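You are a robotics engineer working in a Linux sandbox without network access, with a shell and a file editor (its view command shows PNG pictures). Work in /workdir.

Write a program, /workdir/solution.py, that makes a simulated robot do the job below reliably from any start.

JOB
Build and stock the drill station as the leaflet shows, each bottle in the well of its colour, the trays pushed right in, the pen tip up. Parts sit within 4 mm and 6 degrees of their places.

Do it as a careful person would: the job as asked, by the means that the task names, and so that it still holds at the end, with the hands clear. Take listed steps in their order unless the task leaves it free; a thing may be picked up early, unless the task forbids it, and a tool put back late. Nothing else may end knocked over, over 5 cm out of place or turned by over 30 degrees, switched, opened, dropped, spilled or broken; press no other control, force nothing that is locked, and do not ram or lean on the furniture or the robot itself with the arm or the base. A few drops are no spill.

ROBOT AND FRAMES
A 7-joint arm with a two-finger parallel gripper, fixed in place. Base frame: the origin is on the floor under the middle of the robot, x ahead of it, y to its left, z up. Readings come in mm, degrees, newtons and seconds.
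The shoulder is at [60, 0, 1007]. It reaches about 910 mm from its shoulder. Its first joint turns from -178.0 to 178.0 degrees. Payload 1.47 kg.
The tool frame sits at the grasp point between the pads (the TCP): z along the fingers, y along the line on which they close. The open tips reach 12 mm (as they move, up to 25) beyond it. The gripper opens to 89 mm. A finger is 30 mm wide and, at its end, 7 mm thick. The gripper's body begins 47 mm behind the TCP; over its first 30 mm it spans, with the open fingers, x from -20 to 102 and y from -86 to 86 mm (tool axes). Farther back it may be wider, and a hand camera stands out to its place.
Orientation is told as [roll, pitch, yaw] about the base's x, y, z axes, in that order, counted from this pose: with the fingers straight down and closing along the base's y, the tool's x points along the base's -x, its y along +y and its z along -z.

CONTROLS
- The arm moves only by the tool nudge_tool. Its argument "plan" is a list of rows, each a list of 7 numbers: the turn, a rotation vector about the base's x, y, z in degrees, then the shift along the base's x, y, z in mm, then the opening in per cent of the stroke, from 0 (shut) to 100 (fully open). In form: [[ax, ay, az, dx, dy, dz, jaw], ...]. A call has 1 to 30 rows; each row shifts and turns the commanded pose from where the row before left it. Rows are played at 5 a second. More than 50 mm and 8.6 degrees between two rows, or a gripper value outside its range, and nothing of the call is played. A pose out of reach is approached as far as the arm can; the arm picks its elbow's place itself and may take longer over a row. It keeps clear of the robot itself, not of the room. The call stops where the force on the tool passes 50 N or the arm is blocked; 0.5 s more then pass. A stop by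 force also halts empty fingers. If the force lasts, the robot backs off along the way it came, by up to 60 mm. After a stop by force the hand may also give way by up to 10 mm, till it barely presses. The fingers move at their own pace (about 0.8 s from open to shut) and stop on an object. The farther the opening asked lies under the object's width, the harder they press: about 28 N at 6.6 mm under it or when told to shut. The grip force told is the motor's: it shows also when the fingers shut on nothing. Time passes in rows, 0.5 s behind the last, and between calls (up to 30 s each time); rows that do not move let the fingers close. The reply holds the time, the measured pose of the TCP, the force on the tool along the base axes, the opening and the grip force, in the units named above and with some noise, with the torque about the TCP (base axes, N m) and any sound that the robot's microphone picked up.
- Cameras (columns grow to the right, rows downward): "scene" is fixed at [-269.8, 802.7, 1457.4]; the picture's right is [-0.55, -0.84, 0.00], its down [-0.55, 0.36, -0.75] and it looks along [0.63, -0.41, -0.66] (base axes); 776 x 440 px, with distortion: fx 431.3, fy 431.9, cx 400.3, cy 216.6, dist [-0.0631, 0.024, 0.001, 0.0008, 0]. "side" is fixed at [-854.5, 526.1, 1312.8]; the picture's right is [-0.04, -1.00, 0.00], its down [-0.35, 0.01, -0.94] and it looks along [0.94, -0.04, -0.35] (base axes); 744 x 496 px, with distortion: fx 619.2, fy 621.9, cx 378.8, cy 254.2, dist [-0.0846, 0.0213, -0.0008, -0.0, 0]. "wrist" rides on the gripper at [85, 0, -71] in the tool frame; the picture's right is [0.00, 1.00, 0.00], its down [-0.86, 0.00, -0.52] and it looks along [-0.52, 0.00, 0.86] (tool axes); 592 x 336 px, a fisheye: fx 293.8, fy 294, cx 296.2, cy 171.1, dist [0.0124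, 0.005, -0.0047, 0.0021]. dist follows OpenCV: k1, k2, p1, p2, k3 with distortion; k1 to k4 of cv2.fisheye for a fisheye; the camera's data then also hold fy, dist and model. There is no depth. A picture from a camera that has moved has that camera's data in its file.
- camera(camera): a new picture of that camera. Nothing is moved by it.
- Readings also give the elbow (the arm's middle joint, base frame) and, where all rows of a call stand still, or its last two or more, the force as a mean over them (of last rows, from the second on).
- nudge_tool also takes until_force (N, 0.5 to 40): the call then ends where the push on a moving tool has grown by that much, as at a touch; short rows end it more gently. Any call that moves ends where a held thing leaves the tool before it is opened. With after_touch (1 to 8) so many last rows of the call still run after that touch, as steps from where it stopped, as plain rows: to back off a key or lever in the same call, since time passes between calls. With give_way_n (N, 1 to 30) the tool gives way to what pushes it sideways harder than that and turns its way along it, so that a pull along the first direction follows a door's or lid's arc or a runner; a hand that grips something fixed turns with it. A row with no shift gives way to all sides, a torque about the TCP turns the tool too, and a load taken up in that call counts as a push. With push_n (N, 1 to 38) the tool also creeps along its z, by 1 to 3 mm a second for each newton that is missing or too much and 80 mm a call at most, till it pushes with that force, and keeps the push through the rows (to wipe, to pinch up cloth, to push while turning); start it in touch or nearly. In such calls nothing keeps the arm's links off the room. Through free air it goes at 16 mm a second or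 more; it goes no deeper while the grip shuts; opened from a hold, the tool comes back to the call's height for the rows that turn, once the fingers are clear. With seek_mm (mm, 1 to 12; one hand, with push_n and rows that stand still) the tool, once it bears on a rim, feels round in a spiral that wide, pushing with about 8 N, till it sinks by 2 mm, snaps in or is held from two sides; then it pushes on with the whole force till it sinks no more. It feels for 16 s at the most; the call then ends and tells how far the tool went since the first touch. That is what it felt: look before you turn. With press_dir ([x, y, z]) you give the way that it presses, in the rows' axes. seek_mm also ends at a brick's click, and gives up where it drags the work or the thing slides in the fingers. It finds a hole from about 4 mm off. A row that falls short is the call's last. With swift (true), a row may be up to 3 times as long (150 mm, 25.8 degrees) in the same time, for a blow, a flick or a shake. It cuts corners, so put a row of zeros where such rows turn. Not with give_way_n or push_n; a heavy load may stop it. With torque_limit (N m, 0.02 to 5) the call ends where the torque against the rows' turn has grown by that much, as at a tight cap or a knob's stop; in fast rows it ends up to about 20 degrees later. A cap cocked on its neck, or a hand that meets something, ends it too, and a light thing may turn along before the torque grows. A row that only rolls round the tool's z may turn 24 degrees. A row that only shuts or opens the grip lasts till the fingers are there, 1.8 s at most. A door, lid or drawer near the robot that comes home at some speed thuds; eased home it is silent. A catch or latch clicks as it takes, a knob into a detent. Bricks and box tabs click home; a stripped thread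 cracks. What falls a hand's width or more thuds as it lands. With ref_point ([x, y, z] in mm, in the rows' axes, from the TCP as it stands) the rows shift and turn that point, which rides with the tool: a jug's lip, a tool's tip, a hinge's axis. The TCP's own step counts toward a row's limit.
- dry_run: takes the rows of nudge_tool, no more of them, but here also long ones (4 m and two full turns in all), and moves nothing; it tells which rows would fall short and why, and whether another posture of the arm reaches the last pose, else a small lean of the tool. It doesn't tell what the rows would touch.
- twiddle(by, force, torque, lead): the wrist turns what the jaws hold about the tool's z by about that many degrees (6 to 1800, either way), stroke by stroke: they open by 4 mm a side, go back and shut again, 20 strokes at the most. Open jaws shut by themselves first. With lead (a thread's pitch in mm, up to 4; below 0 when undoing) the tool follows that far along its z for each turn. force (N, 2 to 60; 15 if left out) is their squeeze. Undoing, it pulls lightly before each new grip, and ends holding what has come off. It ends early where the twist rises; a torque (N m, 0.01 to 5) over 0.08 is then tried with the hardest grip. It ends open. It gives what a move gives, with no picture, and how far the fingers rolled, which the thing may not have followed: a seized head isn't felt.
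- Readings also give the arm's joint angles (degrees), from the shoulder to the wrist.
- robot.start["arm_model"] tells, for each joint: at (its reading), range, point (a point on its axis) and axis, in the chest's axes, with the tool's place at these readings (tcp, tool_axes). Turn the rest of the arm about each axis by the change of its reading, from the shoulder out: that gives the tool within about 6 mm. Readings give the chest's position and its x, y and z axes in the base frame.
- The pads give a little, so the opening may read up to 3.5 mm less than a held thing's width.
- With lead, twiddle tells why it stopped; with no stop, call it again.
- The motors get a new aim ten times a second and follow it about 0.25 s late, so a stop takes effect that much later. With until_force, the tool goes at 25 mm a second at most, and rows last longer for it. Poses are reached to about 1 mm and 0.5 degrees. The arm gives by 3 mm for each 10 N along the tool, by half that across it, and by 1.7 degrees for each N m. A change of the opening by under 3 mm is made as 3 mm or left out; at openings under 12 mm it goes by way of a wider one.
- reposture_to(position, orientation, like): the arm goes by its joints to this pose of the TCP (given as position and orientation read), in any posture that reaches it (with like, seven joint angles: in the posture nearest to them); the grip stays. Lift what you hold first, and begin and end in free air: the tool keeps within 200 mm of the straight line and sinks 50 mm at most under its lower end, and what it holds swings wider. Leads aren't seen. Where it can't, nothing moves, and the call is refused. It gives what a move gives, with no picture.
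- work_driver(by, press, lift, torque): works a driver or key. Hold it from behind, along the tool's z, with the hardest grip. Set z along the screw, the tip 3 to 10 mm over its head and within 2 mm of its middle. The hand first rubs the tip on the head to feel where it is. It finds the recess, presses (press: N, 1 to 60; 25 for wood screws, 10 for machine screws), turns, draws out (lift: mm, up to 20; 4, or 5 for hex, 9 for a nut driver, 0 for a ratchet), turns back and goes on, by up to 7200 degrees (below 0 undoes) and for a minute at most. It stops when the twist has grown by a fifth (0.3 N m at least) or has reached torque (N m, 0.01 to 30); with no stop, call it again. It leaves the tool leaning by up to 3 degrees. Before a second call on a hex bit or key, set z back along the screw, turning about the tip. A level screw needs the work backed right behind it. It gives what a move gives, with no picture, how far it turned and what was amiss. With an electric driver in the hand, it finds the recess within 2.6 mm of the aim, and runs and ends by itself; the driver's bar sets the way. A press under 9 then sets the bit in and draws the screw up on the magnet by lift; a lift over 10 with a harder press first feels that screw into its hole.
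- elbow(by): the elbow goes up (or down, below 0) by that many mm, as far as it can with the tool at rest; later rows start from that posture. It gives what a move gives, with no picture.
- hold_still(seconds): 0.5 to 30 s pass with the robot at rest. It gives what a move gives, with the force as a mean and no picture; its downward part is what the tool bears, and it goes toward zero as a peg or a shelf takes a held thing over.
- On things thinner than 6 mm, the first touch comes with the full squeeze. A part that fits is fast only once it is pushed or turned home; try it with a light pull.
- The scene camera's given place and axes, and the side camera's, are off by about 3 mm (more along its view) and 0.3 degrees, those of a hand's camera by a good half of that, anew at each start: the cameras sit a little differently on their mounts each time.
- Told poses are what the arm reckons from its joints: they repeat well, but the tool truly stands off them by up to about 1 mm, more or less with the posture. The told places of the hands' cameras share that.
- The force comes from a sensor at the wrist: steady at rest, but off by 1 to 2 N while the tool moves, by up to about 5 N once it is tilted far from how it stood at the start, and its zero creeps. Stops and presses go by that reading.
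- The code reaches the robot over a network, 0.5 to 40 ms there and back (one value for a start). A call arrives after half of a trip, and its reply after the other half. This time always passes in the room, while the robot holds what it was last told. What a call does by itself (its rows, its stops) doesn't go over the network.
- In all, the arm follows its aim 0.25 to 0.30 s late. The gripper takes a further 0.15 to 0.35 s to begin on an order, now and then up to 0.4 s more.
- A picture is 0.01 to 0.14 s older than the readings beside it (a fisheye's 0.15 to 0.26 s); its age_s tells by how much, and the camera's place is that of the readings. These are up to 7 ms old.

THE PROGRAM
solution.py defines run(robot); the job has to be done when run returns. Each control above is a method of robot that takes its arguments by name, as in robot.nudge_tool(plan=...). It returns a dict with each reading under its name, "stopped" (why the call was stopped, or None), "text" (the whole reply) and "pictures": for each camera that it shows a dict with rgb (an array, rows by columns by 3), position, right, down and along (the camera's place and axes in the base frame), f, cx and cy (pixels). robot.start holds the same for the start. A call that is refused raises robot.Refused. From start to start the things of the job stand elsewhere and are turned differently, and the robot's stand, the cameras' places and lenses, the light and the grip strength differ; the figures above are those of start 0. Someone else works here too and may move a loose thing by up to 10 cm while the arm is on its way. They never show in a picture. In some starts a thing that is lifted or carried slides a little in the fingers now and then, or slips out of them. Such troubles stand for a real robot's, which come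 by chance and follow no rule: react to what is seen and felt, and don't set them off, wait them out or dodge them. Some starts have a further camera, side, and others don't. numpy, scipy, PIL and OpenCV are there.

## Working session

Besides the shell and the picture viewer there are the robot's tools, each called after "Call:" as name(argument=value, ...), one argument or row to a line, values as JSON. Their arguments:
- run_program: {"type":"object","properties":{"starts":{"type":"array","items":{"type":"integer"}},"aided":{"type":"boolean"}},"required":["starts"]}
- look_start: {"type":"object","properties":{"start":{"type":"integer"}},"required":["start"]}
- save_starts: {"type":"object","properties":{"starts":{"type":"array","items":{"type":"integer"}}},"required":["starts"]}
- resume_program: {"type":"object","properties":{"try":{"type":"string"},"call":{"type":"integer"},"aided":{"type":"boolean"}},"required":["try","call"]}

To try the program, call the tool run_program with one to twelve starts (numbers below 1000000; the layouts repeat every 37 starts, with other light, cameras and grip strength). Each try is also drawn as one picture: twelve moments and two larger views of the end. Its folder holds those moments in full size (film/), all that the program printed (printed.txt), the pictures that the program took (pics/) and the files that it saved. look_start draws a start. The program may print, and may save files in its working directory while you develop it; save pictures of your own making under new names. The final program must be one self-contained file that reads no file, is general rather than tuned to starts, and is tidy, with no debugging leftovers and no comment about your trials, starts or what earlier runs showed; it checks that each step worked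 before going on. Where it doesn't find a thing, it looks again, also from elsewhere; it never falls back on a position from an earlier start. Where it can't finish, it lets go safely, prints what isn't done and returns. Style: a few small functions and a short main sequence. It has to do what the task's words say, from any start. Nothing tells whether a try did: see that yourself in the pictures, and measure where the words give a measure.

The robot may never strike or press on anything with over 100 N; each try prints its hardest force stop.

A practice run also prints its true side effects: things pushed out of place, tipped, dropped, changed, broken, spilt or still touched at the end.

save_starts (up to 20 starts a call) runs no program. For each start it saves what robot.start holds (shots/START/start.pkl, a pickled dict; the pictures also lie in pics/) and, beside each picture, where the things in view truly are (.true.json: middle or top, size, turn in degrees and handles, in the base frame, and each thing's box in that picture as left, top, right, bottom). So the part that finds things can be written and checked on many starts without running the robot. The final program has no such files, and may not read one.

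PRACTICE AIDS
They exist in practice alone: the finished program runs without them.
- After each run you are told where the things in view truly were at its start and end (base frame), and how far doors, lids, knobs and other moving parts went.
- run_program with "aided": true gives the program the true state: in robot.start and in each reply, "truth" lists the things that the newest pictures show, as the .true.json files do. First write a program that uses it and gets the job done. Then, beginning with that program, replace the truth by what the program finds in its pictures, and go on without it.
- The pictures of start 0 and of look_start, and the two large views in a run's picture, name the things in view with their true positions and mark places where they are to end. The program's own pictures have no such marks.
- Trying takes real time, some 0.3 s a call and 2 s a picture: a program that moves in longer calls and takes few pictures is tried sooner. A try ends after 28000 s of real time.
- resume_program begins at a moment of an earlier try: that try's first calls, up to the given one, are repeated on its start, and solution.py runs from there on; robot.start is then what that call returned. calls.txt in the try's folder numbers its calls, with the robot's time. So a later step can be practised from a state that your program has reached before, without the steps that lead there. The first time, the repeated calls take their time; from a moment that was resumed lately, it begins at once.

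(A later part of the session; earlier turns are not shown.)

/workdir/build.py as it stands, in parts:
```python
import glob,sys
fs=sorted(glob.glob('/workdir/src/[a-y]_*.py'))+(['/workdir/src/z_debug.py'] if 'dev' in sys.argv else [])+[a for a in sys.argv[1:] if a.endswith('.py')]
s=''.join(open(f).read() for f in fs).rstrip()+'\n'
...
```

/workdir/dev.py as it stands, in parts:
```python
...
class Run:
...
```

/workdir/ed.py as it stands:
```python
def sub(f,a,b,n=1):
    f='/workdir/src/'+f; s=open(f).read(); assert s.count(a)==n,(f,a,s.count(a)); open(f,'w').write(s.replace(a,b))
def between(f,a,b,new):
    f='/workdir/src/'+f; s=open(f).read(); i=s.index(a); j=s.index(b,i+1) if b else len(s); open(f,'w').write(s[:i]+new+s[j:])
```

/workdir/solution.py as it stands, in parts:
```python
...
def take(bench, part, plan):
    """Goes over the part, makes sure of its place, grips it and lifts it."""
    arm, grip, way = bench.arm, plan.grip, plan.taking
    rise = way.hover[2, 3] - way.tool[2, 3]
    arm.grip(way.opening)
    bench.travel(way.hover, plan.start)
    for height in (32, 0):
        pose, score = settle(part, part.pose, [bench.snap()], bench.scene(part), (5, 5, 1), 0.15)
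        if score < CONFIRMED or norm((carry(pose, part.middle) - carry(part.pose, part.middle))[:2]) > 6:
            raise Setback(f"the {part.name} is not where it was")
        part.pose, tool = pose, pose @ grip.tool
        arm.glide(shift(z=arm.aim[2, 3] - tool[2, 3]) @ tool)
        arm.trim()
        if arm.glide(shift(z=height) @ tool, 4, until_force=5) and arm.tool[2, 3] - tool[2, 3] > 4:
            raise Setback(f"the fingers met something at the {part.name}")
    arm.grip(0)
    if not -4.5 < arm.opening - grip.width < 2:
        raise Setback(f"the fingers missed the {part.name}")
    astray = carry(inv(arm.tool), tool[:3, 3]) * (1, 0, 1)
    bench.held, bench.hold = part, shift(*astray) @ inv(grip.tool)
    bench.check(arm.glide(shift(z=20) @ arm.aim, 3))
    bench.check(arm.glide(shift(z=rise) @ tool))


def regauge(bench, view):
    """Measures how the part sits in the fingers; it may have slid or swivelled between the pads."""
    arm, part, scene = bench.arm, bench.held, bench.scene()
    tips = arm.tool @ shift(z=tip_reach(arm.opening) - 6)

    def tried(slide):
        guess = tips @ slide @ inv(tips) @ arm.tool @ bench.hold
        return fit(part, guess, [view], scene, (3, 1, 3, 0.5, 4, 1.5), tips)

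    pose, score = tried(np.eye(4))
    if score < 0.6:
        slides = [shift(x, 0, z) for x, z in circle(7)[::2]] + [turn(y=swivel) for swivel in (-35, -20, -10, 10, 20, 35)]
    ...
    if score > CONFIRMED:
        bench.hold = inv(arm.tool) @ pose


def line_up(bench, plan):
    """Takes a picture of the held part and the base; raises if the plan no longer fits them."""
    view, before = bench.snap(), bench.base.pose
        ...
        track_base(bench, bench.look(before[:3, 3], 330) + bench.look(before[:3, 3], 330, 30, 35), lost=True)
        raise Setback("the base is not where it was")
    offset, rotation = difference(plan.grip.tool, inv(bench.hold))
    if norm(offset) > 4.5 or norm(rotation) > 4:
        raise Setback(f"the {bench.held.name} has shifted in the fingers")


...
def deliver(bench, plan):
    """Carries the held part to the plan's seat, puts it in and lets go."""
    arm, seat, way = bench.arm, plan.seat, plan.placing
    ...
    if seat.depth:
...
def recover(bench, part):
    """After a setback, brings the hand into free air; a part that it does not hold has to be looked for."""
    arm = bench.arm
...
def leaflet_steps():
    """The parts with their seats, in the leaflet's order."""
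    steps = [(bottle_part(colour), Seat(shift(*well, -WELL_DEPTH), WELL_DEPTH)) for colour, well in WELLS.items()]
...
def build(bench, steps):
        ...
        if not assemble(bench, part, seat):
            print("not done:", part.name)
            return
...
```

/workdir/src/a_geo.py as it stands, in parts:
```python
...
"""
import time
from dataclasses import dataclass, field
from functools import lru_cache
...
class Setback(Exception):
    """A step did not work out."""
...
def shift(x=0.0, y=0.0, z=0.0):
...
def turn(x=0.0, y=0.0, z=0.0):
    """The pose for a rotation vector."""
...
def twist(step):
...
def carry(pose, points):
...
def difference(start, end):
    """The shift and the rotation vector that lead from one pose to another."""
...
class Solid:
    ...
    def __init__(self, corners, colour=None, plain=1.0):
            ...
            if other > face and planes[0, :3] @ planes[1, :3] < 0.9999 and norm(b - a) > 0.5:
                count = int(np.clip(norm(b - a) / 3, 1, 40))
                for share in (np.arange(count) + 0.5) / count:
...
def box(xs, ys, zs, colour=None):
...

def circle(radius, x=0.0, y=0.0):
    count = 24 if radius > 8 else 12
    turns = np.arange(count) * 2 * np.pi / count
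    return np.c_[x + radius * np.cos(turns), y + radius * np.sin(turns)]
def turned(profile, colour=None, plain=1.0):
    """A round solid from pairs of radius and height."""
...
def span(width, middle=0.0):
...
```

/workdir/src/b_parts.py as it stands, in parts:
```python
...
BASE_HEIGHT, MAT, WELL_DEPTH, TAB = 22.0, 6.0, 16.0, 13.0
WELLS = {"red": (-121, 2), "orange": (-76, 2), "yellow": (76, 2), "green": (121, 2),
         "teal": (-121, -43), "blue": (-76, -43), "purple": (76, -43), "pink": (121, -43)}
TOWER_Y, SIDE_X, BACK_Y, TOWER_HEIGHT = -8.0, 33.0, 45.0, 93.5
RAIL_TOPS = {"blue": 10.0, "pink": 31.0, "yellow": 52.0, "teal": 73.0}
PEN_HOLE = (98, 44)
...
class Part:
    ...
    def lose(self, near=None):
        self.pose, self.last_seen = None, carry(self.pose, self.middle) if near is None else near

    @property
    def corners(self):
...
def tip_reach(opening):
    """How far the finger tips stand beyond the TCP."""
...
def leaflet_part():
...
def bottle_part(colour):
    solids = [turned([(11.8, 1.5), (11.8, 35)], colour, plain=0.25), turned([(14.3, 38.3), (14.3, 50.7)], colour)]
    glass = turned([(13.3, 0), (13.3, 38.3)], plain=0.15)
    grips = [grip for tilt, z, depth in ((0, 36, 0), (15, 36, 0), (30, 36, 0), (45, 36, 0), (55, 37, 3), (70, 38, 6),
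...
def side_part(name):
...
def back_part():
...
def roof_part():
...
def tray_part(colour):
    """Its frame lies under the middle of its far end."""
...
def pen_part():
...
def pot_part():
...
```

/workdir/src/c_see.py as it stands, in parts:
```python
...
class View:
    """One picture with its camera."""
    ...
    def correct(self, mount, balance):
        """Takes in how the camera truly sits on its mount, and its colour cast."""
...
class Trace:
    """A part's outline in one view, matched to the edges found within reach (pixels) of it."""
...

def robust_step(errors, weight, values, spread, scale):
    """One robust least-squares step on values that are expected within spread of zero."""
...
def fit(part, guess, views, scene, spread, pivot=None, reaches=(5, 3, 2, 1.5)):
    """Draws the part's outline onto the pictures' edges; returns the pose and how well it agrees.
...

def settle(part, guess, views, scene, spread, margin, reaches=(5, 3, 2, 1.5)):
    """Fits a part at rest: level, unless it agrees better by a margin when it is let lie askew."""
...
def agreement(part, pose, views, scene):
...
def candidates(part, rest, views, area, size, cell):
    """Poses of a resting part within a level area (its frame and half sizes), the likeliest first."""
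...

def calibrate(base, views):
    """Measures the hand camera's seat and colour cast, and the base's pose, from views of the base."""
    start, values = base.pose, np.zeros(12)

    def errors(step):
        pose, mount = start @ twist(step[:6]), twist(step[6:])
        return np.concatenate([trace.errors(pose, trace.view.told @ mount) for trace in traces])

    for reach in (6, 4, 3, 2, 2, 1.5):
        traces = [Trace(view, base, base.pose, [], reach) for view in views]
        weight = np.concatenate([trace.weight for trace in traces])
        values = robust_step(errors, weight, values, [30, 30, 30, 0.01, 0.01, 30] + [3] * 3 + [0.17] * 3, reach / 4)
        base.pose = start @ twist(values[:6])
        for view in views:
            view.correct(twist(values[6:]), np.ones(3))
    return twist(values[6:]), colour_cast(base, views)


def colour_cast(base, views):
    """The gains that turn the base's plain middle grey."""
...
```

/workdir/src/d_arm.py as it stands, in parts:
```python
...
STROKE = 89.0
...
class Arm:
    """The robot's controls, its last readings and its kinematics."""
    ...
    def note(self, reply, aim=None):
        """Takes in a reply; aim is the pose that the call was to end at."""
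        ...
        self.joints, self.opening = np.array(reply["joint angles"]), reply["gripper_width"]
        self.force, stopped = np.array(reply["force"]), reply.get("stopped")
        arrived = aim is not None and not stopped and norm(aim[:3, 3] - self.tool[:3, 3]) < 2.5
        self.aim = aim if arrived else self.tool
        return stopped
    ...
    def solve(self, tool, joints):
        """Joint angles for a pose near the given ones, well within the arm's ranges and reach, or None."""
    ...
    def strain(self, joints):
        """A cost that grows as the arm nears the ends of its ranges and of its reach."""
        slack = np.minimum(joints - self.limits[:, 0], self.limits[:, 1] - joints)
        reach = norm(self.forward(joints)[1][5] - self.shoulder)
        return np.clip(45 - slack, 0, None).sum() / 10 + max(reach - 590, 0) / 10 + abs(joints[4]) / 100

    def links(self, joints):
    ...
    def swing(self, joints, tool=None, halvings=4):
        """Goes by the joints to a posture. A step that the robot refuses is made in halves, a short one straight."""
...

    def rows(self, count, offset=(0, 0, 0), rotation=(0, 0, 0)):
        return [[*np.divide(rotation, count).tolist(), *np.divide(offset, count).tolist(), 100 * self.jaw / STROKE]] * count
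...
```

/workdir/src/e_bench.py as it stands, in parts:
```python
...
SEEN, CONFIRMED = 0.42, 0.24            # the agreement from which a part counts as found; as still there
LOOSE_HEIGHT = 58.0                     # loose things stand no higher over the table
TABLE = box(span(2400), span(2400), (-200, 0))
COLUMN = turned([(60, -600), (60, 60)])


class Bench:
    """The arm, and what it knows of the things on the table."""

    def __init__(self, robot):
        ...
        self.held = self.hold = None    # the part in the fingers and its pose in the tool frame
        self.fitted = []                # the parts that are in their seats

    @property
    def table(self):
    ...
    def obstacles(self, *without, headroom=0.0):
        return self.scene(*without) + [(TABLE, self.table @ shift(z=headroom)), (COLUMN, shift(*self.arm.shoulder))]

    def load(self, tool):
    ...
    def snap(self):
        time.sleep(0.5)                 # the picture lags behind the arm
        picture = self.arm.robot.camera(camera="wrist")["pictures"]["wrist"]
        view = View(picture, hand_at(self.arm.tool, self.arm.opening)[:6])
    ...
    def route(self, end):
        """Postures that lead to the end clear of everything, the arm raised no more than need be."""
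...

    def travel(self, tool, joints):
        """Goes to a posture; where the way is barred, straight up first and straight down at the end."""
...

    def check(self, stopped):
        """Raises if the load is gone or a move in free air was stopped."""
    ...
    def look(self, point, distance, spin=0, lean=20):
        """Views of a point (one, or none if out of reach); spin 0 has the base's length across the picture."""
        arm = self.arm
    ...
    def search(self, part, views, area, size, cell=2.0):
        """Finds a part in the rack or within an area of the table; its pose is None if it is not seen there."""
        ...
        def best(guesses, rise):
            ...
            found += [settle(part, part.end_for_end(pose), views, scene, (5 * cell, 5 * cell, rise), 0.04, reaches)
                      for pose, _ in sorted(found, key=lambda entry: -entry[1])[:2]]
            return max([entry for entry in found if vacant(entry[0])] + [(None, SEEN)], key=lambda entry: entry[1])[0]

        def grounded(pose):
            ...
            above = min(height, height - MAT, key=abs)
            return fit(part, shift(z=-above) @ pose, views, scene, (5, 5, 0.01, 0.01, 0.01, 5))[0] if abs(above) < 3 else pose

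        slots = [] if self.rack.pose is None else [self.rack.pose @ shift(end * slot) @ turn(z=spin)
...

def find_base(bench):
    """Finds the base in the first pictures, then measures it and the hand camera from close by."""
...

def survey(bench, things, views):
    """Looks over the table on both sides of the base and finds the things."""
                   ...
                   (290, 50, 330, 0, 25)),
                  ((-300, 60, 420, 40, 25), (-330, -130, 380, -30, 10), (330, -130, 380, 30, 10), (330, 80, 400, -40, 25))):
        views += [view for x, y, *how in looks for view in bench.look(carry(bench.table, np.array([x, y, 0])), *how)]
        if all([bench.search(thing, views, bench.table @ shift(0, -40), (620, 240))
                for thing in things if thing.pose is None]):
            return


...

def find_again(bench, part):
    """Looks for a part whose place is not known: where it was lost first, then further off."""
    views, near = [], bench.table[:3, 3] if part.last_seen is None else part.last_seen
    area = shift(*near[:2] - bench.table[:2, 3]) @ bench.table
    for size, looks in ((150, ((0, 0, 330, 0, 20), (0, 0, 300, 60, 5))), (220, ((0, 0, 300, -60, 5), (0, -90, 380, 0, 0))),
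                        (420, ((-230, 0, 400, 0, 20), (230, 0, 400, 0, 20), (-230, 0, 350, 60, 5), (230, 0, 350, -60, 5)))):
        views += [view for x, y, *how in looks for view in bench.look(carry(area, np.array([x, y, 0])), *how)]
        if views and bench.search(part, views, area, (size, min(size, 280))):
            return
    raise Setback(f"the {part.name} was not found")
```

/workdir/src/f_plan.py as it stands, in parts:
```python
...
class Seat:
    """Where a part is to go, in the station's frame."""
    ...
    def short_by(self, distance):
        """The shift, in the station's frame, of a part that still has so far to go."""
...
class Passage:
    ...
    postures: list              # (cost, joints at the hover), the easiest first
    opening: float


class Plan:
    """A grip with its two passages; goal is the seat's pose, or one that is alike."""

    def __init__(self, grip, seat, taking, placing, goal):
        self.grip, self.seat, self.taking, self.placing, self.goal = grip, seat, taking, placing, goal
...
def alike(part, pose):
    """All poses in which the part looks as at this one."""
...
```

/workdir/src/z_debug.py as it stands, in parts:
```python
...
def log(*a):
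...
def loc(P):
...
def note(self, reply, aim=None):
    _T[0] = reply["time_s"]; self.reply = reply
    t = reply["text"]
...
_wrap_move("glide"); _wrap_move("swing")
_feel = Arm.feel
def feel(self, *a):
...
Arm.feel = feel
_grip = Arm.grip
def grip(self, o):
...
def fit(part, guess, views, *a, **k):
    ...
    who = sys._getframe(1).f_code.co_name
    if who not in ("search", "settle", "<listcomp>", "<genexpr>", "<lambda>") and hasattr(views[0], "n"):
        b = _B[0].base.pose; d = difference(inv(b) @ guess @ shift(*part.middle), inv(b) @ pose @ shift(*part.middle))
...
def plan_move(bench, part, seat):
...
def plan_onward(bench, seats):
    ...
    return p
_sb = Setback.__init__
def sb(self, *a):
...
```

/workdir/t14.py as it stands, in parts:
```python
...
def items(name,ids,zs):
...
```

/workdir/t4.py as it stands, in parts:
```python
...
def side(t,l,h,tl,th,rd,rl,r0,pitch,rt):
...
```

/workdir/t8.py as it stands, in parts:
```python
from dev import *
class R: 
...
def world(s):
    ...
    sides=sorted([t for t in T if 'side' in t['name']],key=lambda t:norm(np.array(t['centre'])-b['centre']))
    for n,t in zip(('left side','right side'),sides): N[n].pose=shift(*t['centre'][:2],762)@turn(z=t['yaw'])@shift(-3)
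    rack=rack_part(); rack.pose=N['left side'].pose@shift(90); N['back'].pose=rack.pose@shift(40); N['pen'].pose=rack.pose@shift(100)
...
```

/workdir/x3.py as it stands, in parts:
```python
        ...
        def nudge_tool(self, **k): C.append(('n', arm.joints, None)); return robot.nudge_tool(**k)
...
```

```bash
cd /workdir; cp -r src src_017; python - <<'EOF'
from ed import *
# geometry / parts
sub('a_geo.py','import time\n','')
sub('a_geo.py','count = int(np.clip(norm(b - a) / 3, 1, 40))','count = 1 if norm(b - a) < 5.9 else min(int(3 + norm(b - a) / 4), 40)')
sub('b_parts.py','''    solids = [turned([(11.8, 1.5), (11.8, 35)], colour, plain=0.25), turned([(14.3, 38.3), (14.3, 50.7)], colour)]
    glass = turned([(13.3, 0), (13.3, 38.3)], plain=0.15)''','''    solids = [turned([(11.8, 1), (11.8, 35.5)], colour, plain=0.25), turned([(14.3, 39.3), (14.3, 50.4)], colour)]
    glass = turned([(13.3, 0), (13.3, 39.3)], plain=0.15)''')
# seeing
sub('c_see.py','''def settle(part''','''def best_fit(part, guesses, views, scene, spread, enough):
    """The best fit from several guesses, which are tried till one agrees well enough."""
    best = None, -1.0
    for guess in guesses:
        best = max(best, fit(part, guess, views, scene, spread), key=score_of)
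        if best[1] > enough:
            break
    return best


def around(pose, radius):
    return [pose] + [pose @ shift(x, y) for x, y in circle(radius, count=6)]


def settle(part''')
sub('c_see.py','''def robust_step(''','''def score_of(match):
    return match[1]


def robust_step(''')
sub('a_geo.py','''def circle(radius, x=0.0, y=0.0):
    count = 24 if radius > 8 else 12
''','''def circle(radius, x=0.0, y=0.0, count=None):
    count = count or (24 if radius > 8 else 12)
''')
between('c_see.py','def calibrate(','def colour_cast','''def calibrate(base, views):
    """Measures the base's pose, and the hand camera's seat on its mount, from several views of the base."""
    start, values, traces = base.pose, np.zeros(12), []
    for view in views:
        pose, _ = best_fit(base, around(start, 6) + around(start, 12)[1:], [view], [], (20, 20, 10, 1, 1, 3), 0.85)
        traces.append(Trace(view, base, pose, [], 1.5))

    def errors(step):
        pose, mount = start @ twist(step[:6]), twist(step[6:])
        return np.concatenate([trace.errors(pose, trace.view.told @ mount) for trace in traces])

    weight = np.concatenate([trace.weight for trace in traces])
    for scale in (8, 4, 2):
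        values = robust_step(errors, weight, values, [30, 30, 30, 0.01, 0.01, 30] + [3] * 3 + [0.17] * 3, scale)
    return start @ twist(values[:6]), twist(values[6:])


''')
EOF
cat > t34.py <<'EOF'
from t32 import *
for d in sorted(glob.glob('runs/'+sys.argv[1])):
    R=Run(d[5:]); m0=R.S[8]['mount']; V=[R.view(i) for i in range(4)]
    for v in V: v.correct(np.eye(4),np.ones(3))
    base=R.parts['base']; base.pose,_=fit(base,R.S[0]['poses']['base'],V[:1],[],(30,30,10,.01,.01,10),reaches=(12,8,5))
    P,m=calibrate(base,V); o,r=difference(np.eye(4),m)
    for v in V: v.correct(m,np.ones(3))
    ys=[]
    for i,st in enumerate(R.S):
        if st['held'] and st['why']=='line_up' and R.S[i-1]['why']=='take' and len(ys)<7:
            part=R.parts[st['held']]; v=R.view(i); v.correct(m,v.balance); tips=st['tool']@shift(z=tip_reach(st['opening'])-6)
            Q,s=fit(part,st['tool']@st['hold'],[v],[],(3,6,3,.5,4,1.5),tips,reaches=(6,5,3,2,1.5))
            ys.append(((inv(st['tool'])@Q@inv(st['hold'])@shift(z=15))[1,3],s))
    print(d[-7:],m0[:3,3].round(1),o.round(1),r.round(2),'z %.1f'%P[2,3],np.round([agreement(base,P,[v],[]) for v in V],2),'lat %.1f'%np.median(np.array(ys)[:,0]),np.array(ys)[:,1].round(2))
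EOF
python t34.py '017_*'
```

```text
_start0 [1.6 1.2 1.2] [1.7 1.1 1.2] [-0.06 -0.09  0.04] z 761.4 [0.99 0.97 0.98 0.98] lat -0.1 [0.71 0.76 0.98 0.69 0.76 0.77 0.79]
_start1 [-0.8 -0.2  2.2] [-1.1 -0.1  2.2] [ 0.09  0.24 -0.07] z 761.6 [0.99 0.96 0.99 0.99] lat -0.3 [0.77 0.82 0.76 0.79 0.72 0.82 0.84]
start14 [ 0.8  0.6 -2.8] [ 0.7  0.3 -2.9] [-0.14  0.11 -0.04] z 760.7 [0.97 0.9  0.86 0.91] lat 0.1 [0.76 0.78 0.96 0.72 0.72 0.71 0.68]
start16 [ 0.7 -0.7 -2.3] [ 0.7 -0.9 -2.4] [-0.13 -0.05 -0.03] z 761.3 [0.87 0.78 0.84 0.86] lat -0.0 [0.74]
start21 [ 0.4  0.4 -2.7] [ 0.3  0.5 -2.8] [0.05 0.09 0.03] z 761.0 [1.   0.99 0.98 1.  ] lat -0.0 [0.78 0.86 0.75 0.67 0.79 0.76 0.78]
start26 [-0.2 -0.9 -0.4] [-0.3 -0.8 -0.5] [0.06 0.02 0.05] z 761.2 [0.99 0.97 0.94 0.98] lat 0.4 [0.74 0.74 0.74 0.72 0.72 0.64 0.56]
_start3 [-0.5  1.9  3.4] [-0.6  1.9  3.5] [-0.02  0.06 -0.07] z 761.4 [0.97 0.88 0.87 0.91] lat -0.2 [0.68 0.76 0.74 0.93 0.68 0.72 0.77]
start30 [ 0.3  1.8 -1. ] [ 0.2  1.8 -1.2] [-0.05  0.04  0.01] z 761.4 [0.96 0.93 0.93 0.98] lat 0.1 [0.76 0.8  0.95 0.71 0.73 0.79 0.65]
start34 [-1.1  2.2 -0.7] [-1.2  2.1 -0.7] [-0.11  0.13  0.01] z 762.6 [0.99 0.97 0.97 0.99] lat 0.7 [0.83 0.81 0.74 0.8  0.81 0.73 0.65]
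start36 [-0.9  1.7  6.4] [-0.9  1.7  6.4] [ 0.    0.04 -0.02] z 761.3 [1.   0.96 0.95 0.98] lat 0.4 [0.71 0.75 0.95 0.78 0.79 0.77 0.74]
_start5 [ 0.7  0.  -0.3] [ 0.5  0.  -0.2] [-0.01  0.13  0.08] z 761.7 [0.99 0.98 0.98 0.99] lat 0.2 [0.56 0.71 0.78 0.76 0.67 0.78 0.77]
_start7 [-1.7  1.7  1. ] [0.5 3.3 2.1] [-0.18  0.28 -0.08] z 762.5 [0.99 0.98 0.98 0.99] lat 0.0 [0.71 0.64 0.58]
```

```bash
cd /workdir; python - <<'EOF'
from ed import *
# ---- arm
sub('d_arm.py','''        self.force, stopped = np.array(reply["force"]), reply.get("stopped")
        arrived = aim is not None and not stopped and norm(aim[:3, 3] - self.tool[:3, 3]) < 2.5
''','''        stopped = reply.get("stopped")
        arrived = aim is not None and not stopped and norm(aim[:3, 3] - self.tool[:3, 3]) < 8
''')
sub('d_arm.py','''        """A cost that grows as the arm nears the ends of its ranges and of its reach."""''','''        """A cost that grows as the arm nears the ends of its ranges and of its reach, or stretches its wrist."""''')
sub('d_arm.py','''        return np.clip(45 - slack, 0, None).sum() / 10 + max(reach - 590, 0) / 10 + abs(joints[4]) / 100''',
'''        shortfalls = np.r_[45 - slack, reach - 590, 18 - abs(joints[5])]
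        return shortfalls.clip(0).sum() / 10 + abs(joints[4]) / 100''')
between('d_arm.py','    def rows(self',None,'''    def nudge(self, count, aim, offset=(0, 0, 0), rotation=(0, 0, 0), **options):
        row = [*np.divide(rotation, count).tolist(), *np.divide(offset, count).tolist(), 100 * self.jaw / STROKE]
        return self.note(self.robot.nudge_tool(plan=[row] * count, **options), aim)

    def glide(self, tool, stride=25.0, **options):
        """Goes straight to a pose, stride mm a row; tells why it stopped short, if it did."""
        offset, rotation = difference(self.aim, tool)
        count = min(int(max(norm(offset) / stride, norm(rotation) / 6)) + 1, 30)
        return self.nudge(count, tool, offset, rotation, **options)

    def advance(self, offset, stride=25.0, **options):
        return self.glide(shift(*offset) @ self.aim, stride, **options)

    def rest(self):
        """Waits till the arm stands still."""
        for _ in range(6):
            before = self.tool
            self.nudge(1, self.aim)
            if norm(self.tool[:3, 3] - before[:3, 3]) < 0.5:
                return

    def align(self, tool):
        """Goes to a pose and works off what the joints fall short of it."""
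        self.glide(tool)
        if norm(self.tool[:3, 3] - tool[:3, 3]) > 1.5:
            self.rest()
        for _ in range(3):
            offset, rotation = difference(self.tool, self.aim)
            if norm(offset) > 0.6:
                self.nudge(1, self.aim, 0.7 * offset, 0.5 * rotation)

    def grip(self, opening):
        self.jaw = min(opening, STROKE)
        self.nudge(1, self.aim)


''')
# ---- bench
between('e_bench.py','TABLE = box','class Bench','''TABLE = box(span(2400), span(2400), (-200, 0))
WALLS = [box(span(200, end * 700), span(1600), (0, 800)) for end in (-1, 1)]     # the table may end at a wall
COLUMN = turned([(60, -600), (60, 60)])
UP = np.array([0.0, 0.0, 1.0])


''')
sub('e_bench.py','''        self.fitted = []                # the parts that are in their seats
''','''        self.fitted = []                # the parts that are in their seats
        self.shunned = []               # the room that the wrist was bound for when the arm met something
''')
sub('e_bench.py','''        return self.scene(*without) + [(TABLE, self.table @ shift(z=headroom)), (COLUMN, shift(*self.arm.shoulder))]
''','''        square = self.table
        if self.rack.pose is not None:  # it stands squarer on the table than the base does
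            square[:3, :3] = self.rack.pose[:3, :3]
        room = [(TABLE, self.table @ shift(z=headroom)), (COLUMN, shift(*self.arm.shoulder))]
        return self.scene(*without) + room + [(wall, square) for wall in WALLS] + self.shunned
''')
sub('e_bench.py','''        time.sleep(0.5)                 # the picture lags behind the arm
''','''        self.arm.rest()                 # the picture lags behind the arm
''')
between('e_bench.py','    def travel(self','    def check(self','''    def swing(self, joints, tool=None):
        stopped = self.arm.swing(joints, tool)
        if stopped and not (self.held and self.arm.opening < 2.5):
            self.shunned += self.arm.links(joints)[:1]
        self.check(stopped)

    def travel(self, tool, joints):
        """Goes to a posture; where the way is barred, straight up first and straight down at the end."""
        arm = self.arm
        for lift in (0, 80, 160):
            high = shift(z=lift) @ tool
            end = arm.solve(high, joints) if lift else None
            try:
                for via in self.route(joints if end is None else end)[:-1]:
                    self.swing(via)
                if end is None:
                    return self.swing(joints, tool)
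                self.swing(end, high)
                return self.check(arm.glide(tool))
            except Barred:
                self.check(arm.advance(80 * UP * (arm.tool[2, 3] < arm.shoulder[2] + 100)))
        raise Setback("the arm finds no way")

''')
sub('e_bench.py','''        """Views of a point (one, or none if out of reach); spin 0 has the base's length across the picture."""''',
'''        """Views of a point: one, or none if it is out of reach. Spin 0 has the base's length across the picture."""''')
sub('e_bench.py','''            return fit(part, shift(z=-above) @ pose, views, scene, (5, 5, 0.01, 0.01, 0.01, 5))[0] if abs(above) < 3 else pose
''','''            if above > 4:
                return pose
            return fit(part, shift(z=-above) @ pose, views, scene, (8, 8, 0.01, 0.01, 0.01, 5))[0]
''')
sub('e_bench.py','sorted(found, key=lambda entry: -entry[1])[:2]','sorted(found, key=score_of)[-2:]')
sub('e_bench.py','[(None, SEEN)], key=lambda entry: entry[1])[0]','[(None, SEEN)], key=score_of)[0]')
between('e_bench.py','def find_base','def survey','''def measure_base(bench):
    """Measures the base and the hand camera from close by; returns the views, or none if the base is not there."""
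    base = bench.base
    views = [view for how in ((330, 0, 20), (270, 90, 0), (270, -90, 0), (260, 0, 0))
             for view in bench.look(base.pose[:3, 3], *how)]
    if len(views) < 2:
        return []
    base.pose, _ = fit(base, base.pose, views[:1], [], (30, 30, 10, 0.01, 0.01, 10), reaches=(12, 8, 5))
    base.pose, mount = calibrate(base, views)
    for view in views:
        view.correct(mount, np.ones(3))
    if agreement(base, base.pose, views, []) < 0.6:
        return []
    bench.mount, bench.balance = mount, colour_cast(base, views)
    for view in views:
        view.correct(bench.mount, bench.balance)
    return views


def find_base(bench, views):
    """Finds the base in these views or, failing that, by looking round; returns close views of it."""
    base, foot = bench.base, shift(*bench.arm.shoulder) @ shift(z=-TABLE_DROP)
    for bearing in (30, -10, 70, 30):
        if bench.search(base, views, foot @ shift(400), (450, 800), cell=4.0):
            close = measure_base(bench)
            if close:
                return close
        base.pose = foot @ turn(z=bearing) @ shift(450, 0, BASE_HEIGHT) @ turn(z=-90)
        views = [view for view in views if view.hand] + bench.look(base.pose[:3, 3], 450)
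    raise Setback("the base was not found")


''')
sub('e_bench.py','TABLE = box(','TABLE_DROP = 267.0                      # about how far the table lies under the shoulder\nTABLE = box(')
between('e_bench.py','def survey','def find_again','''def survey(bench, parts):
    """Finds the base, the leaflet behind it, and the rack and the parts on both sides of it."""
    first = [View(picture) for picture in bench.arm.robot.start["pictures"].values()]
    views, leaflet = find_base(bench, first), leaflet_part()
    fixed = [view for view in first if view.lens["model"] != "fisheye"]
    for view in fixed:
        view.correct(np.eye(4), colour_cast(bench.base, [view]))
    things = sorted([bench.rack] + parts, key=lambda thing: -thing.solids[0].radius)
    bench.things += [leaflet] + things
    bench.search(leaflet, fixed + views, bench.table @ shift(0, 280), (450, 200), cell=6.0)
    for looks in SURVEY_LOOKS:
        views += [view for x, y, *how in looks for view in bench.look(carry(bench.table, np.array([x, y, 0])), *how)]
        missing = [thing for thing in things if thing.pose is None]
        if all([bench.search(thing, views, bench.table @ shift(0, -40), (620, 240)) for thing in missing]):
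            return


def track_base(bench, views, lost=False):
    """Brings the base's pose, and that of all that stands in it, up to date; tells whether it was seen."""
    base, before = bench.base, bench.base.pose
    scene, guesses = bench.scene(base) + bench.load(bench.arm.tool), around(before, 6)
    if lost:
        scene, guesses = [], candidates(base, base.rests[0], views, bench.table, (130, 130), 3)[:6]
    pose, score = best_fit(base, guesses, views, scene, (4, 4, 0.3, 0.01, 0.01, 2), 0.6)
    if score > SEEN:
        for thing in bench.fitted + [base]:
            thing.pose = pose @ inv(before) @ thing.pose
    return score > SEEN


''')
sub('e_bench.py','UP = np.array([0.0, 0.0, 1.0])\n','''UP = np.array([0.0, 0.0, 1.0])
# where on the table to look (from the base's middle), from how far, and the hand's spin and lean
SURVEY_LOOKS = (((-330, -30, 390, 0, 15), (-400, -40, 330, 70, 10), (340, -10, 400, 0, 15), (390, -40, 340, -70, 10),
                 (290, 50, 330, 0, 25)),
                ((-300, 60, 420, 40, 25), (-330, -130, 380, -30, 10), (330, -130, 380, 30, 10), (330, 80, 400, -40, 25)))
''')
EOF
cat > src/g_job.py <<'EOF'
# ---------------------------------------------------------------- handling

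PROBES = np.vstack([(0, 0), circle(1.3, count=6), circle(2.6, count=6)[:, ::-1]])


def take(bench, part, plan):
    """Goes over the part, makes sure of its place, grips it and lifts it."""
    arm, grip, way = bench.arm, plan.grip, plan.taking
    arm.grip(way.opening)
    bench.travel(way.hover, plan.start)
    for height in (32, 0):
        pose, score = settle(part, part.pose, [bench.snap()], bench.scene(part), (5, 5, 1), 0.15)
        if score < CONFIRMED or norm((carry(pose, part.middle) - carry(part.pose, part.middle))[:2]) > 6:
            raise Setback(f"the {part.name} is not where it was")
        part.pose, tool = pose, pose @ grip.tool
        arm.align(shift(z=arm.aim[2, 3] - tool[2, 3]) @ tool)
        if arm.glide(shift(z=height) @ tool, 4, until_force=5) and arm.tool[2, 3] - tool[2, 3] > 4:
            raise Setback(f"the fingers met something at the {part.name}")
    arm.grip(0)
    if not -4.5 < arm.opening - grip.width < 2:
        raise Setback(f"the fingers missed the {part.name}")
    astray = carry(inv(arm.tool), tool[:3, 3]) * (1, 0, 1)
    bench.held, bench.hold = part, shift(*astray) @ inv(grip.tool)
    bench.check(arm.advance(20 * UP, 3))
    bench.check(arm.glide(shift(z=way.rise) @ tool))


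def regauge(bench, view):
    """Measures how the part sits in the fingers; it may have slid or swivelled between the pads."""
    arm, part, scene = bench.arm, bench.held, bench.scene()
    tips = arm.tool @ shift(z=tip_reach(arm.opening) - 6)

    def tried(slide):
        guess = tips @ slide @ inv(tips) @ arm.tool @ bench.hold
        return fit(part, guess, [view], scene, (3, 1, 3, 0.5, 4, 1.5), tips)

    pose, score = tried(np.eye(4))
    if score < 0.7:
        slides = [shift(x, 0, z) for radius in (5, 10) for x, z in circle(radius, count=8)]
        slides += [turn(y=swivel) for swivel in (-22, -14, -7, 7, 14, 22)]
        pose, score = max((pose, max(score + 0.15, 0.6)), *map(tried, slides), key=score_of)
    if agreement(part, pose, [view], scene) > CONFIRMED:
        bench.hold = inv(arm.tool) @ pose


def line_up(bench, plan):
    """Takes a picture of the held part and the base; raises if the plan no longer fits them."""
    view, middle = bench.snap(), bench.base.pose[:3, 3]
    bench.check(None)
    regauge(bench, view)
    if not track_base(bench, [view]) and plan.seat.final:
        track_base(bench, bench.look(middle, 330) + bench.look(middle, 330, 30, 35), lost=True)
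        raise Setback("the base is not where it was")
    offset, rotation = difference(plan.grip.tool, inv(bench.hold))
    if norm(offset) > 4.5 or norm(rotation) > 4:
        raise Setback(f"the {bench.held.name} has shifted in the fingers")


class Lane:
    """The hand's last straight way, on which it brings a part into its seat."""

    def __init__(self, bench, plan):
        self.arm, self.seat, self.axes = bench.arm, plan.seat, bench.base.pose[:3, :3]
        self.home, self.out = bench.base.pose @ plan.goal @ inv(bench.hold), self.axes @ plan.seat.way_out

    def at(self, distance, aside=(0, 0)):
        return shift(*self.axes @ (self.seat.short_by(distance) + (*aside, 0))) @ self.home

    def to_go(self):
        return (self.arm.tool[:3, 3] - self.home[:3, 3]) @ self.out

    def press(self, distance, stride, force):
        """Goes on from where the hand is till so much is left to go; tells whether a touch stopped it."""
        return self.arm.advance((distance - self.to_go()) * self.out, stride, until_force=force)

    def enter(self, above=None):
        """Goes to the lane's mouth: over it first, then down."""
        mouth = self.at(self.seat.depth + 8)
        return (self.arm.glide(shift(z=self.arm.aim[2, 3] - mouth[2, 3]) @ mouth)
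                or self.arm.glide(mouth, 5, until_force=6))

    def lower_in(self):
        """Lowers the part into its hole; where it bears on the rim, tries again a little to each side."""
        arm, depth = self.arm, self.seat.depth
        for aside in PROBES:
            arm.align(self.at(depth + 3, aside))
            if not (self.press(depth - 4.5, 0.7, 3) and self.press(depth - 4.5, 0.7, 3)) or arm.opening < 2.5:
                break
        if self.to_go() < depth - 3 and self.press(-3, 1, 5) and self.to_go() > 2.5:
            self.press(-3, 1, 8)
        return self.to_go() < depth / 2

    def slide_in(self):
        """Slides the part in over its rails till it meets the back, and lowers it onto them."""
        arm, depth = self.arm, self.seat.depth
        for aside in (0, -1, 1, -2, 2):
            arm.align(self.at(depth + 4, (aside, 0)))
            if not (self.press(depth - 10, 1, 3) and self.press(depth - 10, 1, 3)) or arm.opening < 2.5:
                break
        for distance, stride, force in ((8, 4, 3), (8, 2, 5), (-5, 0.8, 2.5)):
            if distance + 1 < self.to_go() < depth - 6:
                self.press(distance, stride, force)
        if self.to_go() < 3.5:
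            arm.advance(-(self.seat.ride + 2) * UP, 0.5, until_force=2)
        return self.to_go() < 3.5

    def leave(self, rise):
        self.arm.advance(25 * self.out, 8)
        self.arm.advance(self.out * (60, 60, 0) + max(rise - 25 * self.out[2], 0) * UP)


def deliver(bench, plan):
    """Carries the held part to the plan's seat, puts it in and lets go."""
    arm, part, seat = bench.arm, bench.held, plan.seat
    bench.travel(plan.placing.hover, plan.end)
    line_up(bench, plan)
    bench.check(Lane(bench, plan).enter())
    if seat.depth:
        line_up(bench, plan)
    lane = Lane(bench, plan)
    if not seat.depth:
        lane.press(-12, 1, 3)
    elif not (lane.slide_in() if seat.ride else lane.lower_in()):
        bench.check(None)
        arm.advance((seat.depth + 8 - lane.to_go()) * lane.out, 5)
        raise Setback(f"the {part.name} does not go in")
    bench.check(None)
    part.pose, bench.held = arm.tool @ bench.hold, None
    arm.grip(plan.placing.opening)
    lane.leave(plan.placing.rise)


def push_home(bench, plan):
    """Pushes a tray that stands out right in, with the shut fingers on its handle's end."""
    lane = Lane(bench, plan)
    bench.arm.grip(0)
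    bench.travel(plan.placing.hover, plan.end)
    bench.check(lane.enter())
    if not lane.press(45, 3, 3):
        lane.press(20, 1, 3)
    lane.leave(plan.placing.rise)


def misfit(bench, part, seat, views):
    """How far the views show the part off its seat, 1 being the tolerance; None if they do not show it there."""
    goal = min((bench.base.pose @ pose for pose in alike(part, seat.pose)), key=lambda pose: norm(pose - part.pose))
    guesses = [goal] + [shift(*bench.base.pose[:3, :3] @ seat.way_out * short) @ goal for short in (6, 12)]
    pose, score = best_fit(part, guesses, views, bench.scene(part), (3, 3, 2, 2, 2, 3), 0.5)
    if score < SEEN:
        return None
    part.pose = pose
    return max(norm(carry(pose, part.middle) - carry(goal, part.middle)) / 4, norm(difference(goal, pose)[1]) / 6)


def confirm(bench, part, seat):
    """Like misfit, by a look from where the hand is and, if that leaves a doubt, from elsewhere."""
    views, off = [], None
    for how in (None, (230, 0, 40), (230, 40, 15)):
        if off is None or off > 0.8:
            views = (views[1:] + bench.look(carry(part.pose, part.middle), *how)) if how else [bench.snap()]
            track_base(bench, views)
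            off = misfit(bench, part, seat, views)
    return off


def recover(bench, part):
    """After a setback, brings the hand into free air; a part that it does not hold has to be looked for."""
    arm = bench.arm
    if bench.held and arm.opening < 2.5:
        bench.held = None
        part.lose(arm.tool[:3, 3])
    elif not bench.held and part.pose is not None:
        part.lose()
    if not bench.held:
        arm.grip(max(arm.jaw, arm.opening + 10))
    arm.advance(max(bench.table[2, 3] + 190 - arm.tool[2, 3], 0) * UP, 10)


def seated(bench, part, plan):
    """Checks a part that was just put in; one that is off its seat or found elsewhere has to be taken again."""
    bench.fitted.append(part)
    off, put = confirm(bench, part, plan.seat), part.pose
    if plan.seat.ride and off is not None and off > 0.8:
        push_home(bench, plan)
        off = confirm(bench, part, plan.seat)
    if off is None and not find_again(bench, part.lose()):
        print(f"the {part.name} went in, but cannot be seen there")
        part.pose, off = put, 0
    if off is None or off > 1.3:
        bench.fitted.remove(part)
    return part in bench.fitted


def assemble(bench, part, seat):
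    """Brings one part into its seat, trying again after a setback; tells whether it is there."""
    for _ in range(12):
        try:
            if bench.held:
                retries += 1
                plan = plan_onward(bench, [plan.seat] if retries < 4 else [])
            elif part.pose is not None or find_again(bench, part):
                plan, retries = plan_move(bench, part, seat), 0
                take(bench, part, plan)
            else:
                return False
            deliver(bench, plan)
            if not plan.seat.final:
                part.lose()
            elif seated(bench, part, plan):
                return True
        except Setback as setback:
            print(setback)
            if part in bench.fitted:
                return True
            recover(bench, part)
    return False


def put_down(bench):
    """Lets go of what the hand still holds: at a free place, or else straight below."""
    try:
        deliver(bench, plan_onward(bench, []))
    except Setback:
        bench.arm.advance(-400 * UP, 10, until_force=4)
        bench.arm.grip(bench.arm.opening + 15)
        bench.arm.advance(100 * UP)


def leaflet_steps():
    """The parts with their seats, in the leaflet's order."""
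    steps = [(bottle_part(colour), Seat(shift(*well, -WELL_DEPTH), WELL_DEPTH)) for colour, well in WELLS.items()]
    steps += [(side_part("left side"), Seat(shift(-SIDE_X, TOWER_Y), TAB)),
              (side_part("right side"), Seat(shift(SIDE_X, TOWER_Y) @ turn(z=180), TAB)),
              (back_part(), Seat(shift(0, BACK_Y), TAB)),
              (roof_part(), Seat(shift(0, TOWER_Y, TOWER_HEIGHT), 8))]
    steps += [(tray_part(colour), Seat(shift(0, BACK_Y - 3, top), 98, (0, -1, 0), 3))
              for colour, top in RAIL_TOPS.items()]
    return steps + [(pen_part(), Seat(shift(*PEN_HOLE, -2.5), TAB)),
                    (pot_part(), Seat(shift(0, TOWER_Y, TOWER_HEIGHT + 8), 12))]


def build(bench, steps):
    for part, seat in steps:
        if not assemble(bench, part, seat):
            raise Setback(f"giving up at the {part.name}")
    bench.arm.advance(60 * UP)


def run(robot):
    bench, steps = Bench(robot), leaflet_steps()
    parts = [part for part, _ in steps]
    try:
        survey(bench, parts)
        build(bench, steps)
    except Setback as setback:
        print(setback)
        if bench.held:
            put_down(bench)
    print("not done:", ", ".join(part.name for part in parts if part not in bench.fitted) or "nothing")


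EOF
python - <<'EOF'
from ed import *
sub('g_job.py','def enter(self, above=None)','def enter(self)')
sub('b_parts.py','''        self.pose, self.last_seen = None, carry(self.pose, self.middle) if near is None else near
''','''        self.pose, self.last_seen = None, carry(self.pose, self.middle) if near is None else near
        return self
''')
sub('f_plan.py','''    opening: float

''','''    opening: float

    @property
    def rise(self):
        return self.hover[2, 3] - self.tool[2, 3]

''')
between('e_bench.py','def find_again',None,'''def find_again(bench, part):
    """Looks for a part whose place is not known: where it was lost first, then further off."""
    views, near = [], bench.table[:3, 3] if part.last_seen is None else part.last_seen
    area = shift(*near[:2] - bench.table[:2, 3]) @ bench.table
    for size, looks in SEARCH_LOOKS:
        views += [view for x, y, *how in looks for view in bench.look(carry(area, np.array([x, y, 0])), *how)]
        if views and bench.search(part, views, area, (size, min(size, 280))):
            return True
    print(f"the {part.name} was not found")
    return False


''')
sub('e_bench.py','''(330, 80, 400, -40, 25)))
''','''(330, 80, 400, -40, 25)))
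# the same from where a part was lost, with the half width of the area to search
SEARCH_LOOKS = ((150, ((0, 0, 330, 0, 20), (0, 0, 300, 60, 5))),
                (220, ((0, 0, 300, -60, 5), (0, -90, 380, 0, 0))),
                (420, ((-230, 0, 400, 0, 20), (230, 0, 400, 0, 20), (-230, 0, 350, 60, 5), (230, 0, 350, -60, 5))))
''')
# debug hooks
sub('z_debug.py','''_T[0] = reply["time_s"]; self.reply = reply''','''_T[0] = reply["time_s"]; self.reply = reply; self.force = reply["force"]''')
between('z_debug.py','_feel = Arm.feel','_grip = Arm.grip','')
sub('z_debug.py','''if who not in ("search", "settle",''','''if who == "best_fit": who = sys._getframe(2).f_code.co_name
    if who not in ("search", "settle", "grounded", "calibrate",''')
sub('z_debug.py','''_sb = Setback''','''_misfit = misfit
def misfit(bench, part, seat, views):
    r = _misfit(bench, part, seat, views); log("MISFIT", part.name, r and round(r, 2), loc(part.pose)); return r
for _n in ("lower_in", "slide_in"):
    def _g(self, f=getattr(Lane, _n), n=_n):
        t = _T[0]; r = f(self); log("INSERT", n, r, "to go %.1f" % self.to_go(), "took %.0f" % (_T[0] - t)); return r
    setattr(Lane, _n, _g)
_sb = Setback''')
EOF
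sed -i 's/^from dev import \*/from dev import *\nimport time/' t8.py; python build.py dev; (python t8.py 0 1 2 3 4 5 6 7 8 9 10 11 12 13 14 15 16 17 18 > /tmp/p1.txt 2>&1 &) ; timeout 570 python t8.py 19 20 21 22 23 24 25 26 27 28 29 30 31 32 33 34 35 36 > /tmp/p2.txt 2>&1; cat /tmp/p1.txt /tmp/p2.txt | cut -c1-260
```

```text
1499 lines
0 37s yellow 30/30 c8 v12 | blue[PARK] 15/0 c11 v33 | blue 45/45 c15 v21 | right 10/10 c7 v12 | back 20/20 c13 v12 | blueT 15/15 c12H v21 | pinkT 15/15 c9 v12 | yellowT 15/15 c10 | tealT 15/15 c10 v12 | pen 15/15 c6
1 38s blue[PARK] 0/0 c4 v32 | blue 35/55 c18 v14 | purple 0/0 c3 v43 | blueT 15/15 c16FfH v21 | pinkT 15/15 c15H v31 | yellowT 15/15 c15H | tealT 15/15 c16 v12
2 14s blueT 15/15 c16fH v12 | pinkT 15/15 c16FfH | yellowT 15/15 c15FfH | tealT 15/15 c20Ff v12
3 50s orange[PARK] 0/0 c1 v21 | orange 35/55 c13 | yellow 30/30 c11 v22 | blue[PARK] 15/0 c7 v33 | blue 35/55 c14F v21 | right 10/10 c7 v12 | back 10/10 c11 v12 | blueT 15/15 c12H v21 | pinkT 15/15 c9 | yellowT 25/25 c16 | tealT 15/15 c10 v12
4 59s red[PARK] 0/0 c6 | red 45/45 c14 v21 | blue[PARK] 0/0 c5 v21 | blue 35/55 c15 v14 | right 10/10 c5 | back 10/10 c7 | blueT 15/15 c14H v21 | pinkT 15/15 c13 | yellowT[PARK] 0/0 c9H v13 | !!yellow tray:no free way | tealT 15/15 c11 v32
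5 39s red[PARK] 0/0 c8 | red 45/45 c14 v33 | yellow 15/15 c8 | blueT 15/15 c11H v21 | pinkT 15/15 c10 | !!yellow tray:no free way | tealT 15/15 c12 v12
6 32s orange[PARK] 0/0 c5 v21 | orange 45/45 c14 v21 | blueT 15/15 c15H v21 | pinkT 15/15 c15FfH v31 | yellowT 15/15 c14H v31 | tealT 15/15 c16 v12
7 45s orange[PARK] 0/0 c3 v21 | orange 45/45 c14 v22 | yellow 15/15 c8 | blue[PARK] 0/0 c3 v33 | blue 35/55 c16 v14 | blueT 15/15 c12H v21 | pinkT 15/15 c10 | yellowT 15/15 c10 | tealT 15/15 c13H v12
8 11s yellow 15/15 c7 | blueT 15/15 c13H v21 | pinkT 15/15 c11 | yellowT 15/15 c11 | tealT 15/15 c13 v12
9 13s yellow 0/0 c6 | blueT 15/15 c15FfH v21 | pinkT 15/15 c16fH v32 | yellowT 15/15 c16fH v22 | tealT 15/15 c14H v22
10 28s yellow 15/15 c6 | teal[PARK] 0/0 c3 | teal 45/45 c14 v21 | blue 0/0 c4 v43 | blueT 15/15 c11H v21 | pinkT 15/15 c10 | yellowT 15/15 c10 | tealT 15/15 c12 v12
11 31s orange[PARK] 0/0 c1 v21 | orange 35/55 c13 | yellow 30/30 c8 v22 | right 10/10 c7 v12 | back 20/20 c12 v12 | blueT 15/15 c13H v21 | pinkT[PARK] 0/0 c2H | !!pink tray:no free way | yellowT 15/15 c9 | tealT 15/15 c10 v12 | pen 15/15 c6
12 65s red[PARK] 0/0 c1 | red 45/45 c13 v22 | orange[PARK] 0/0 c6 v32 | orange 45/45 c14 v22 | yellow 15/15 c7 | blue[PARK] 15/0 c6 v22 | blue 35/55 c15 v14 | right 10/10 c5 v12 | back 10/10 c7 v12 | blueT 15/15 c14H v21 | pinkT 15/15 c10 v12 | yellowT 15/15 c
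13 13s yellow 30/30 c8 v12 | blueT 15/15 c12H v21 | pinkT 15/15 c10 | yellowT 15/15 c10 | tealT 15/15 c13 v12
14 16s yellow 30/30 c9 v12 | blue 15/15 c8 v23 | right 10/10 c9 v12 | back 30/30 c16 | blueT 15/15 c13H v21 | pinkT 15/15 c9 v12 | !!yellow tray:no free way | tealT 15/15 c12 v12 | pen 30/30 c7
15 34s yellow[PARK] 30/0 c14 | yellow 35/55 c13 v14 | blueT 25/25 c14H v21 | pinkT 15/15 c10 | yellowT 15/15 c10 | tealT 15/15 c11 v12
19 16s blueT 15/15 c15FfH v21 | pinkT 15/15 c14 v32 | yellowT 15/15 c12 | tealT 15/15 c17 v12
20 35s blue[PARK] 0/0 c4 v22 | blue 45/45 c16F v22 | purple 0/0 c3 v43 | blueT 15/15 c13H v21 | pinkT 15/15 c11 v12 | yellowT 15/15 c11 | tealT 15/15 c13 v12
21 34s yellow[PARK] 15/0 c11 | yellow 45/45 c13 v33 | blueT 15/15 c14H v21 | pinkT 15/15 c12 v12 | yellowT 15/15 c11 | tealT 15/15 c15 v12 | pen 0/0 c5
22 30s red 0/0 c5 | yellow 30/30 c9 v12 | blue[PARK] 0/0 c4 v22 | blue 35/55 c14 v14 | right 10/10 c7 v12 | back 10/10 c10 v12 | blueT 25/25 c12 v21 | pinkT 15/15 c16 | yellowT 15/15 c9 | tealT 15/15 c10 v12
23 20s yellow 30/30 c10 v12 | right 10/10 c7 v12 | back 10/10 c10 v12 | !!blue tray:no free way | pinkT 15/15 c9 | yellowT 15/15 c9 | tealT 15/15 c10 v12
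24 75s red[PARK] 0/0 c3 | red 45/45 c14 v33 | orange[PARK] 0/0 c2 v21 | orange 45/45 c14 v33 | teal[PARK] 0/0 c2 | teal 45/45 c15 v21 | blue 0/0 c4 v43 | blueT 15/15 c14H v21 | pinkT 15/15 c11 | yellowT 15/15 c11 | tealT 15/15 c14H
25 36s blue[PARK] 15/0 c10 v33 | blue 35/55 c15 v14 | right 10/10 c5 v12 | back 20/20 c6 v12 | blueT 15/15 c14H v21 | pinkT 15/15 c11 v12 | yellowT 15/15 c10 v12 | tealT 15/15 c11 v12
26 37s blue[PARK] 0/0 c6 v32 | blue 35/55 c20 | !!blue tray:no free way | pinkT 15/15 c16FfH v21 | yellowT 15/15 c16FfH | tealT 15/15 c19FfH
27 28s red[PARK] 0/0 c5 | red 45/45 c14 v33 | blueT 15/15 c12H v21 | pinkT 15/15 c11 | yellowT 15/15 c11 | tealT 15/15 c13 v12
28 49s red[PARK] 0/0 c4 | red 45/45 c14 v22 | orange[PARK] 0/0 c3 v31 | orange 45/45 c13 v33 | blueT 15/15 c15FfH v21 | pinkT 15/15 c13 v32 | !!yellow tray:no free way | tealT 15/15 c15H | pen 0/0 c5
29 26s orange[PARK] 0/0 c3 v21 | orange 35/55 c14 v12 | yellow 30/30 c8 v12 | blueT 15/15 c11H v21 | pinkT 15/15 c10 | yellowT 15/15 c10 | tealT 15/15 c12 v12
30 14s yellow 15/15 c8 | blue 15/15 c7 v23 | right 10/10 c8 v12 | back 30/30 c12 | blueT 15/15 c13H v21 | pinkT 15/15 c10 v12 | yellowT 15/15 c9 v12 | tealT 15/15 c11 v13 | pen 30/30 c8
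31 28s red[PARK] 0/0 c1 | red 45/45 c13 v22 | yellow 0/0 c6 | blue 0/0 c8 v23 | right 10/10 c5 v12 | back 10/10 c7 | blueT 15/15 c14H v21 | pinkT 15/15 c11 v12 | yellowT 15/15 c10 | tealT 15/15 c14 v12
32 17s blue 0/0 c7 v23 | right 10/10 c9 v12 | back 30/30 c14 v12 | blueT 15/15 c13H v21 | pinkT 15/15 c11 v12 | !!yellow tray:no free way | tealT 15/15 c10 v12 | pen 30/30 c7
33 13s yellow 0/0 c5 | blueT 15/15 c15FfH v21 | pinkT 15/15 c13 v32 | yellowT 15/15 c11 | tealT 15/15 c15H
34 31s teal[PARK] 0/0 c5 | teal 45/45 c16 | blue 0/0 c5 v43 | blueT 15/15 c16FfH v21 | pinkT 15/15 c16Ff v42 | yellowT 15/15 c15FfH v41 | tealT 15/15 c18Ff v42
35 30s yellow[PARK] 30/0 c12 | yellow 35/55 c14 v14 | green 0/0 c1 v43 | blueT 15/15 c13H | pinkT 15/15 c10 | yellowT 15/15 c9 | tealT 15/15 c11 v12
36 13s yellow 30/30 c8 v12 | blue 0/0 c8 v23 | right 10/10 c10 v12 | back 30/30 c19 v13 | blueT 15/15 c13H v21 | pinkT 15/15 c9 v12 | yellowT 15/15 c8 | tealT 15/15 c13 v13 | pen 30/30 c8
```

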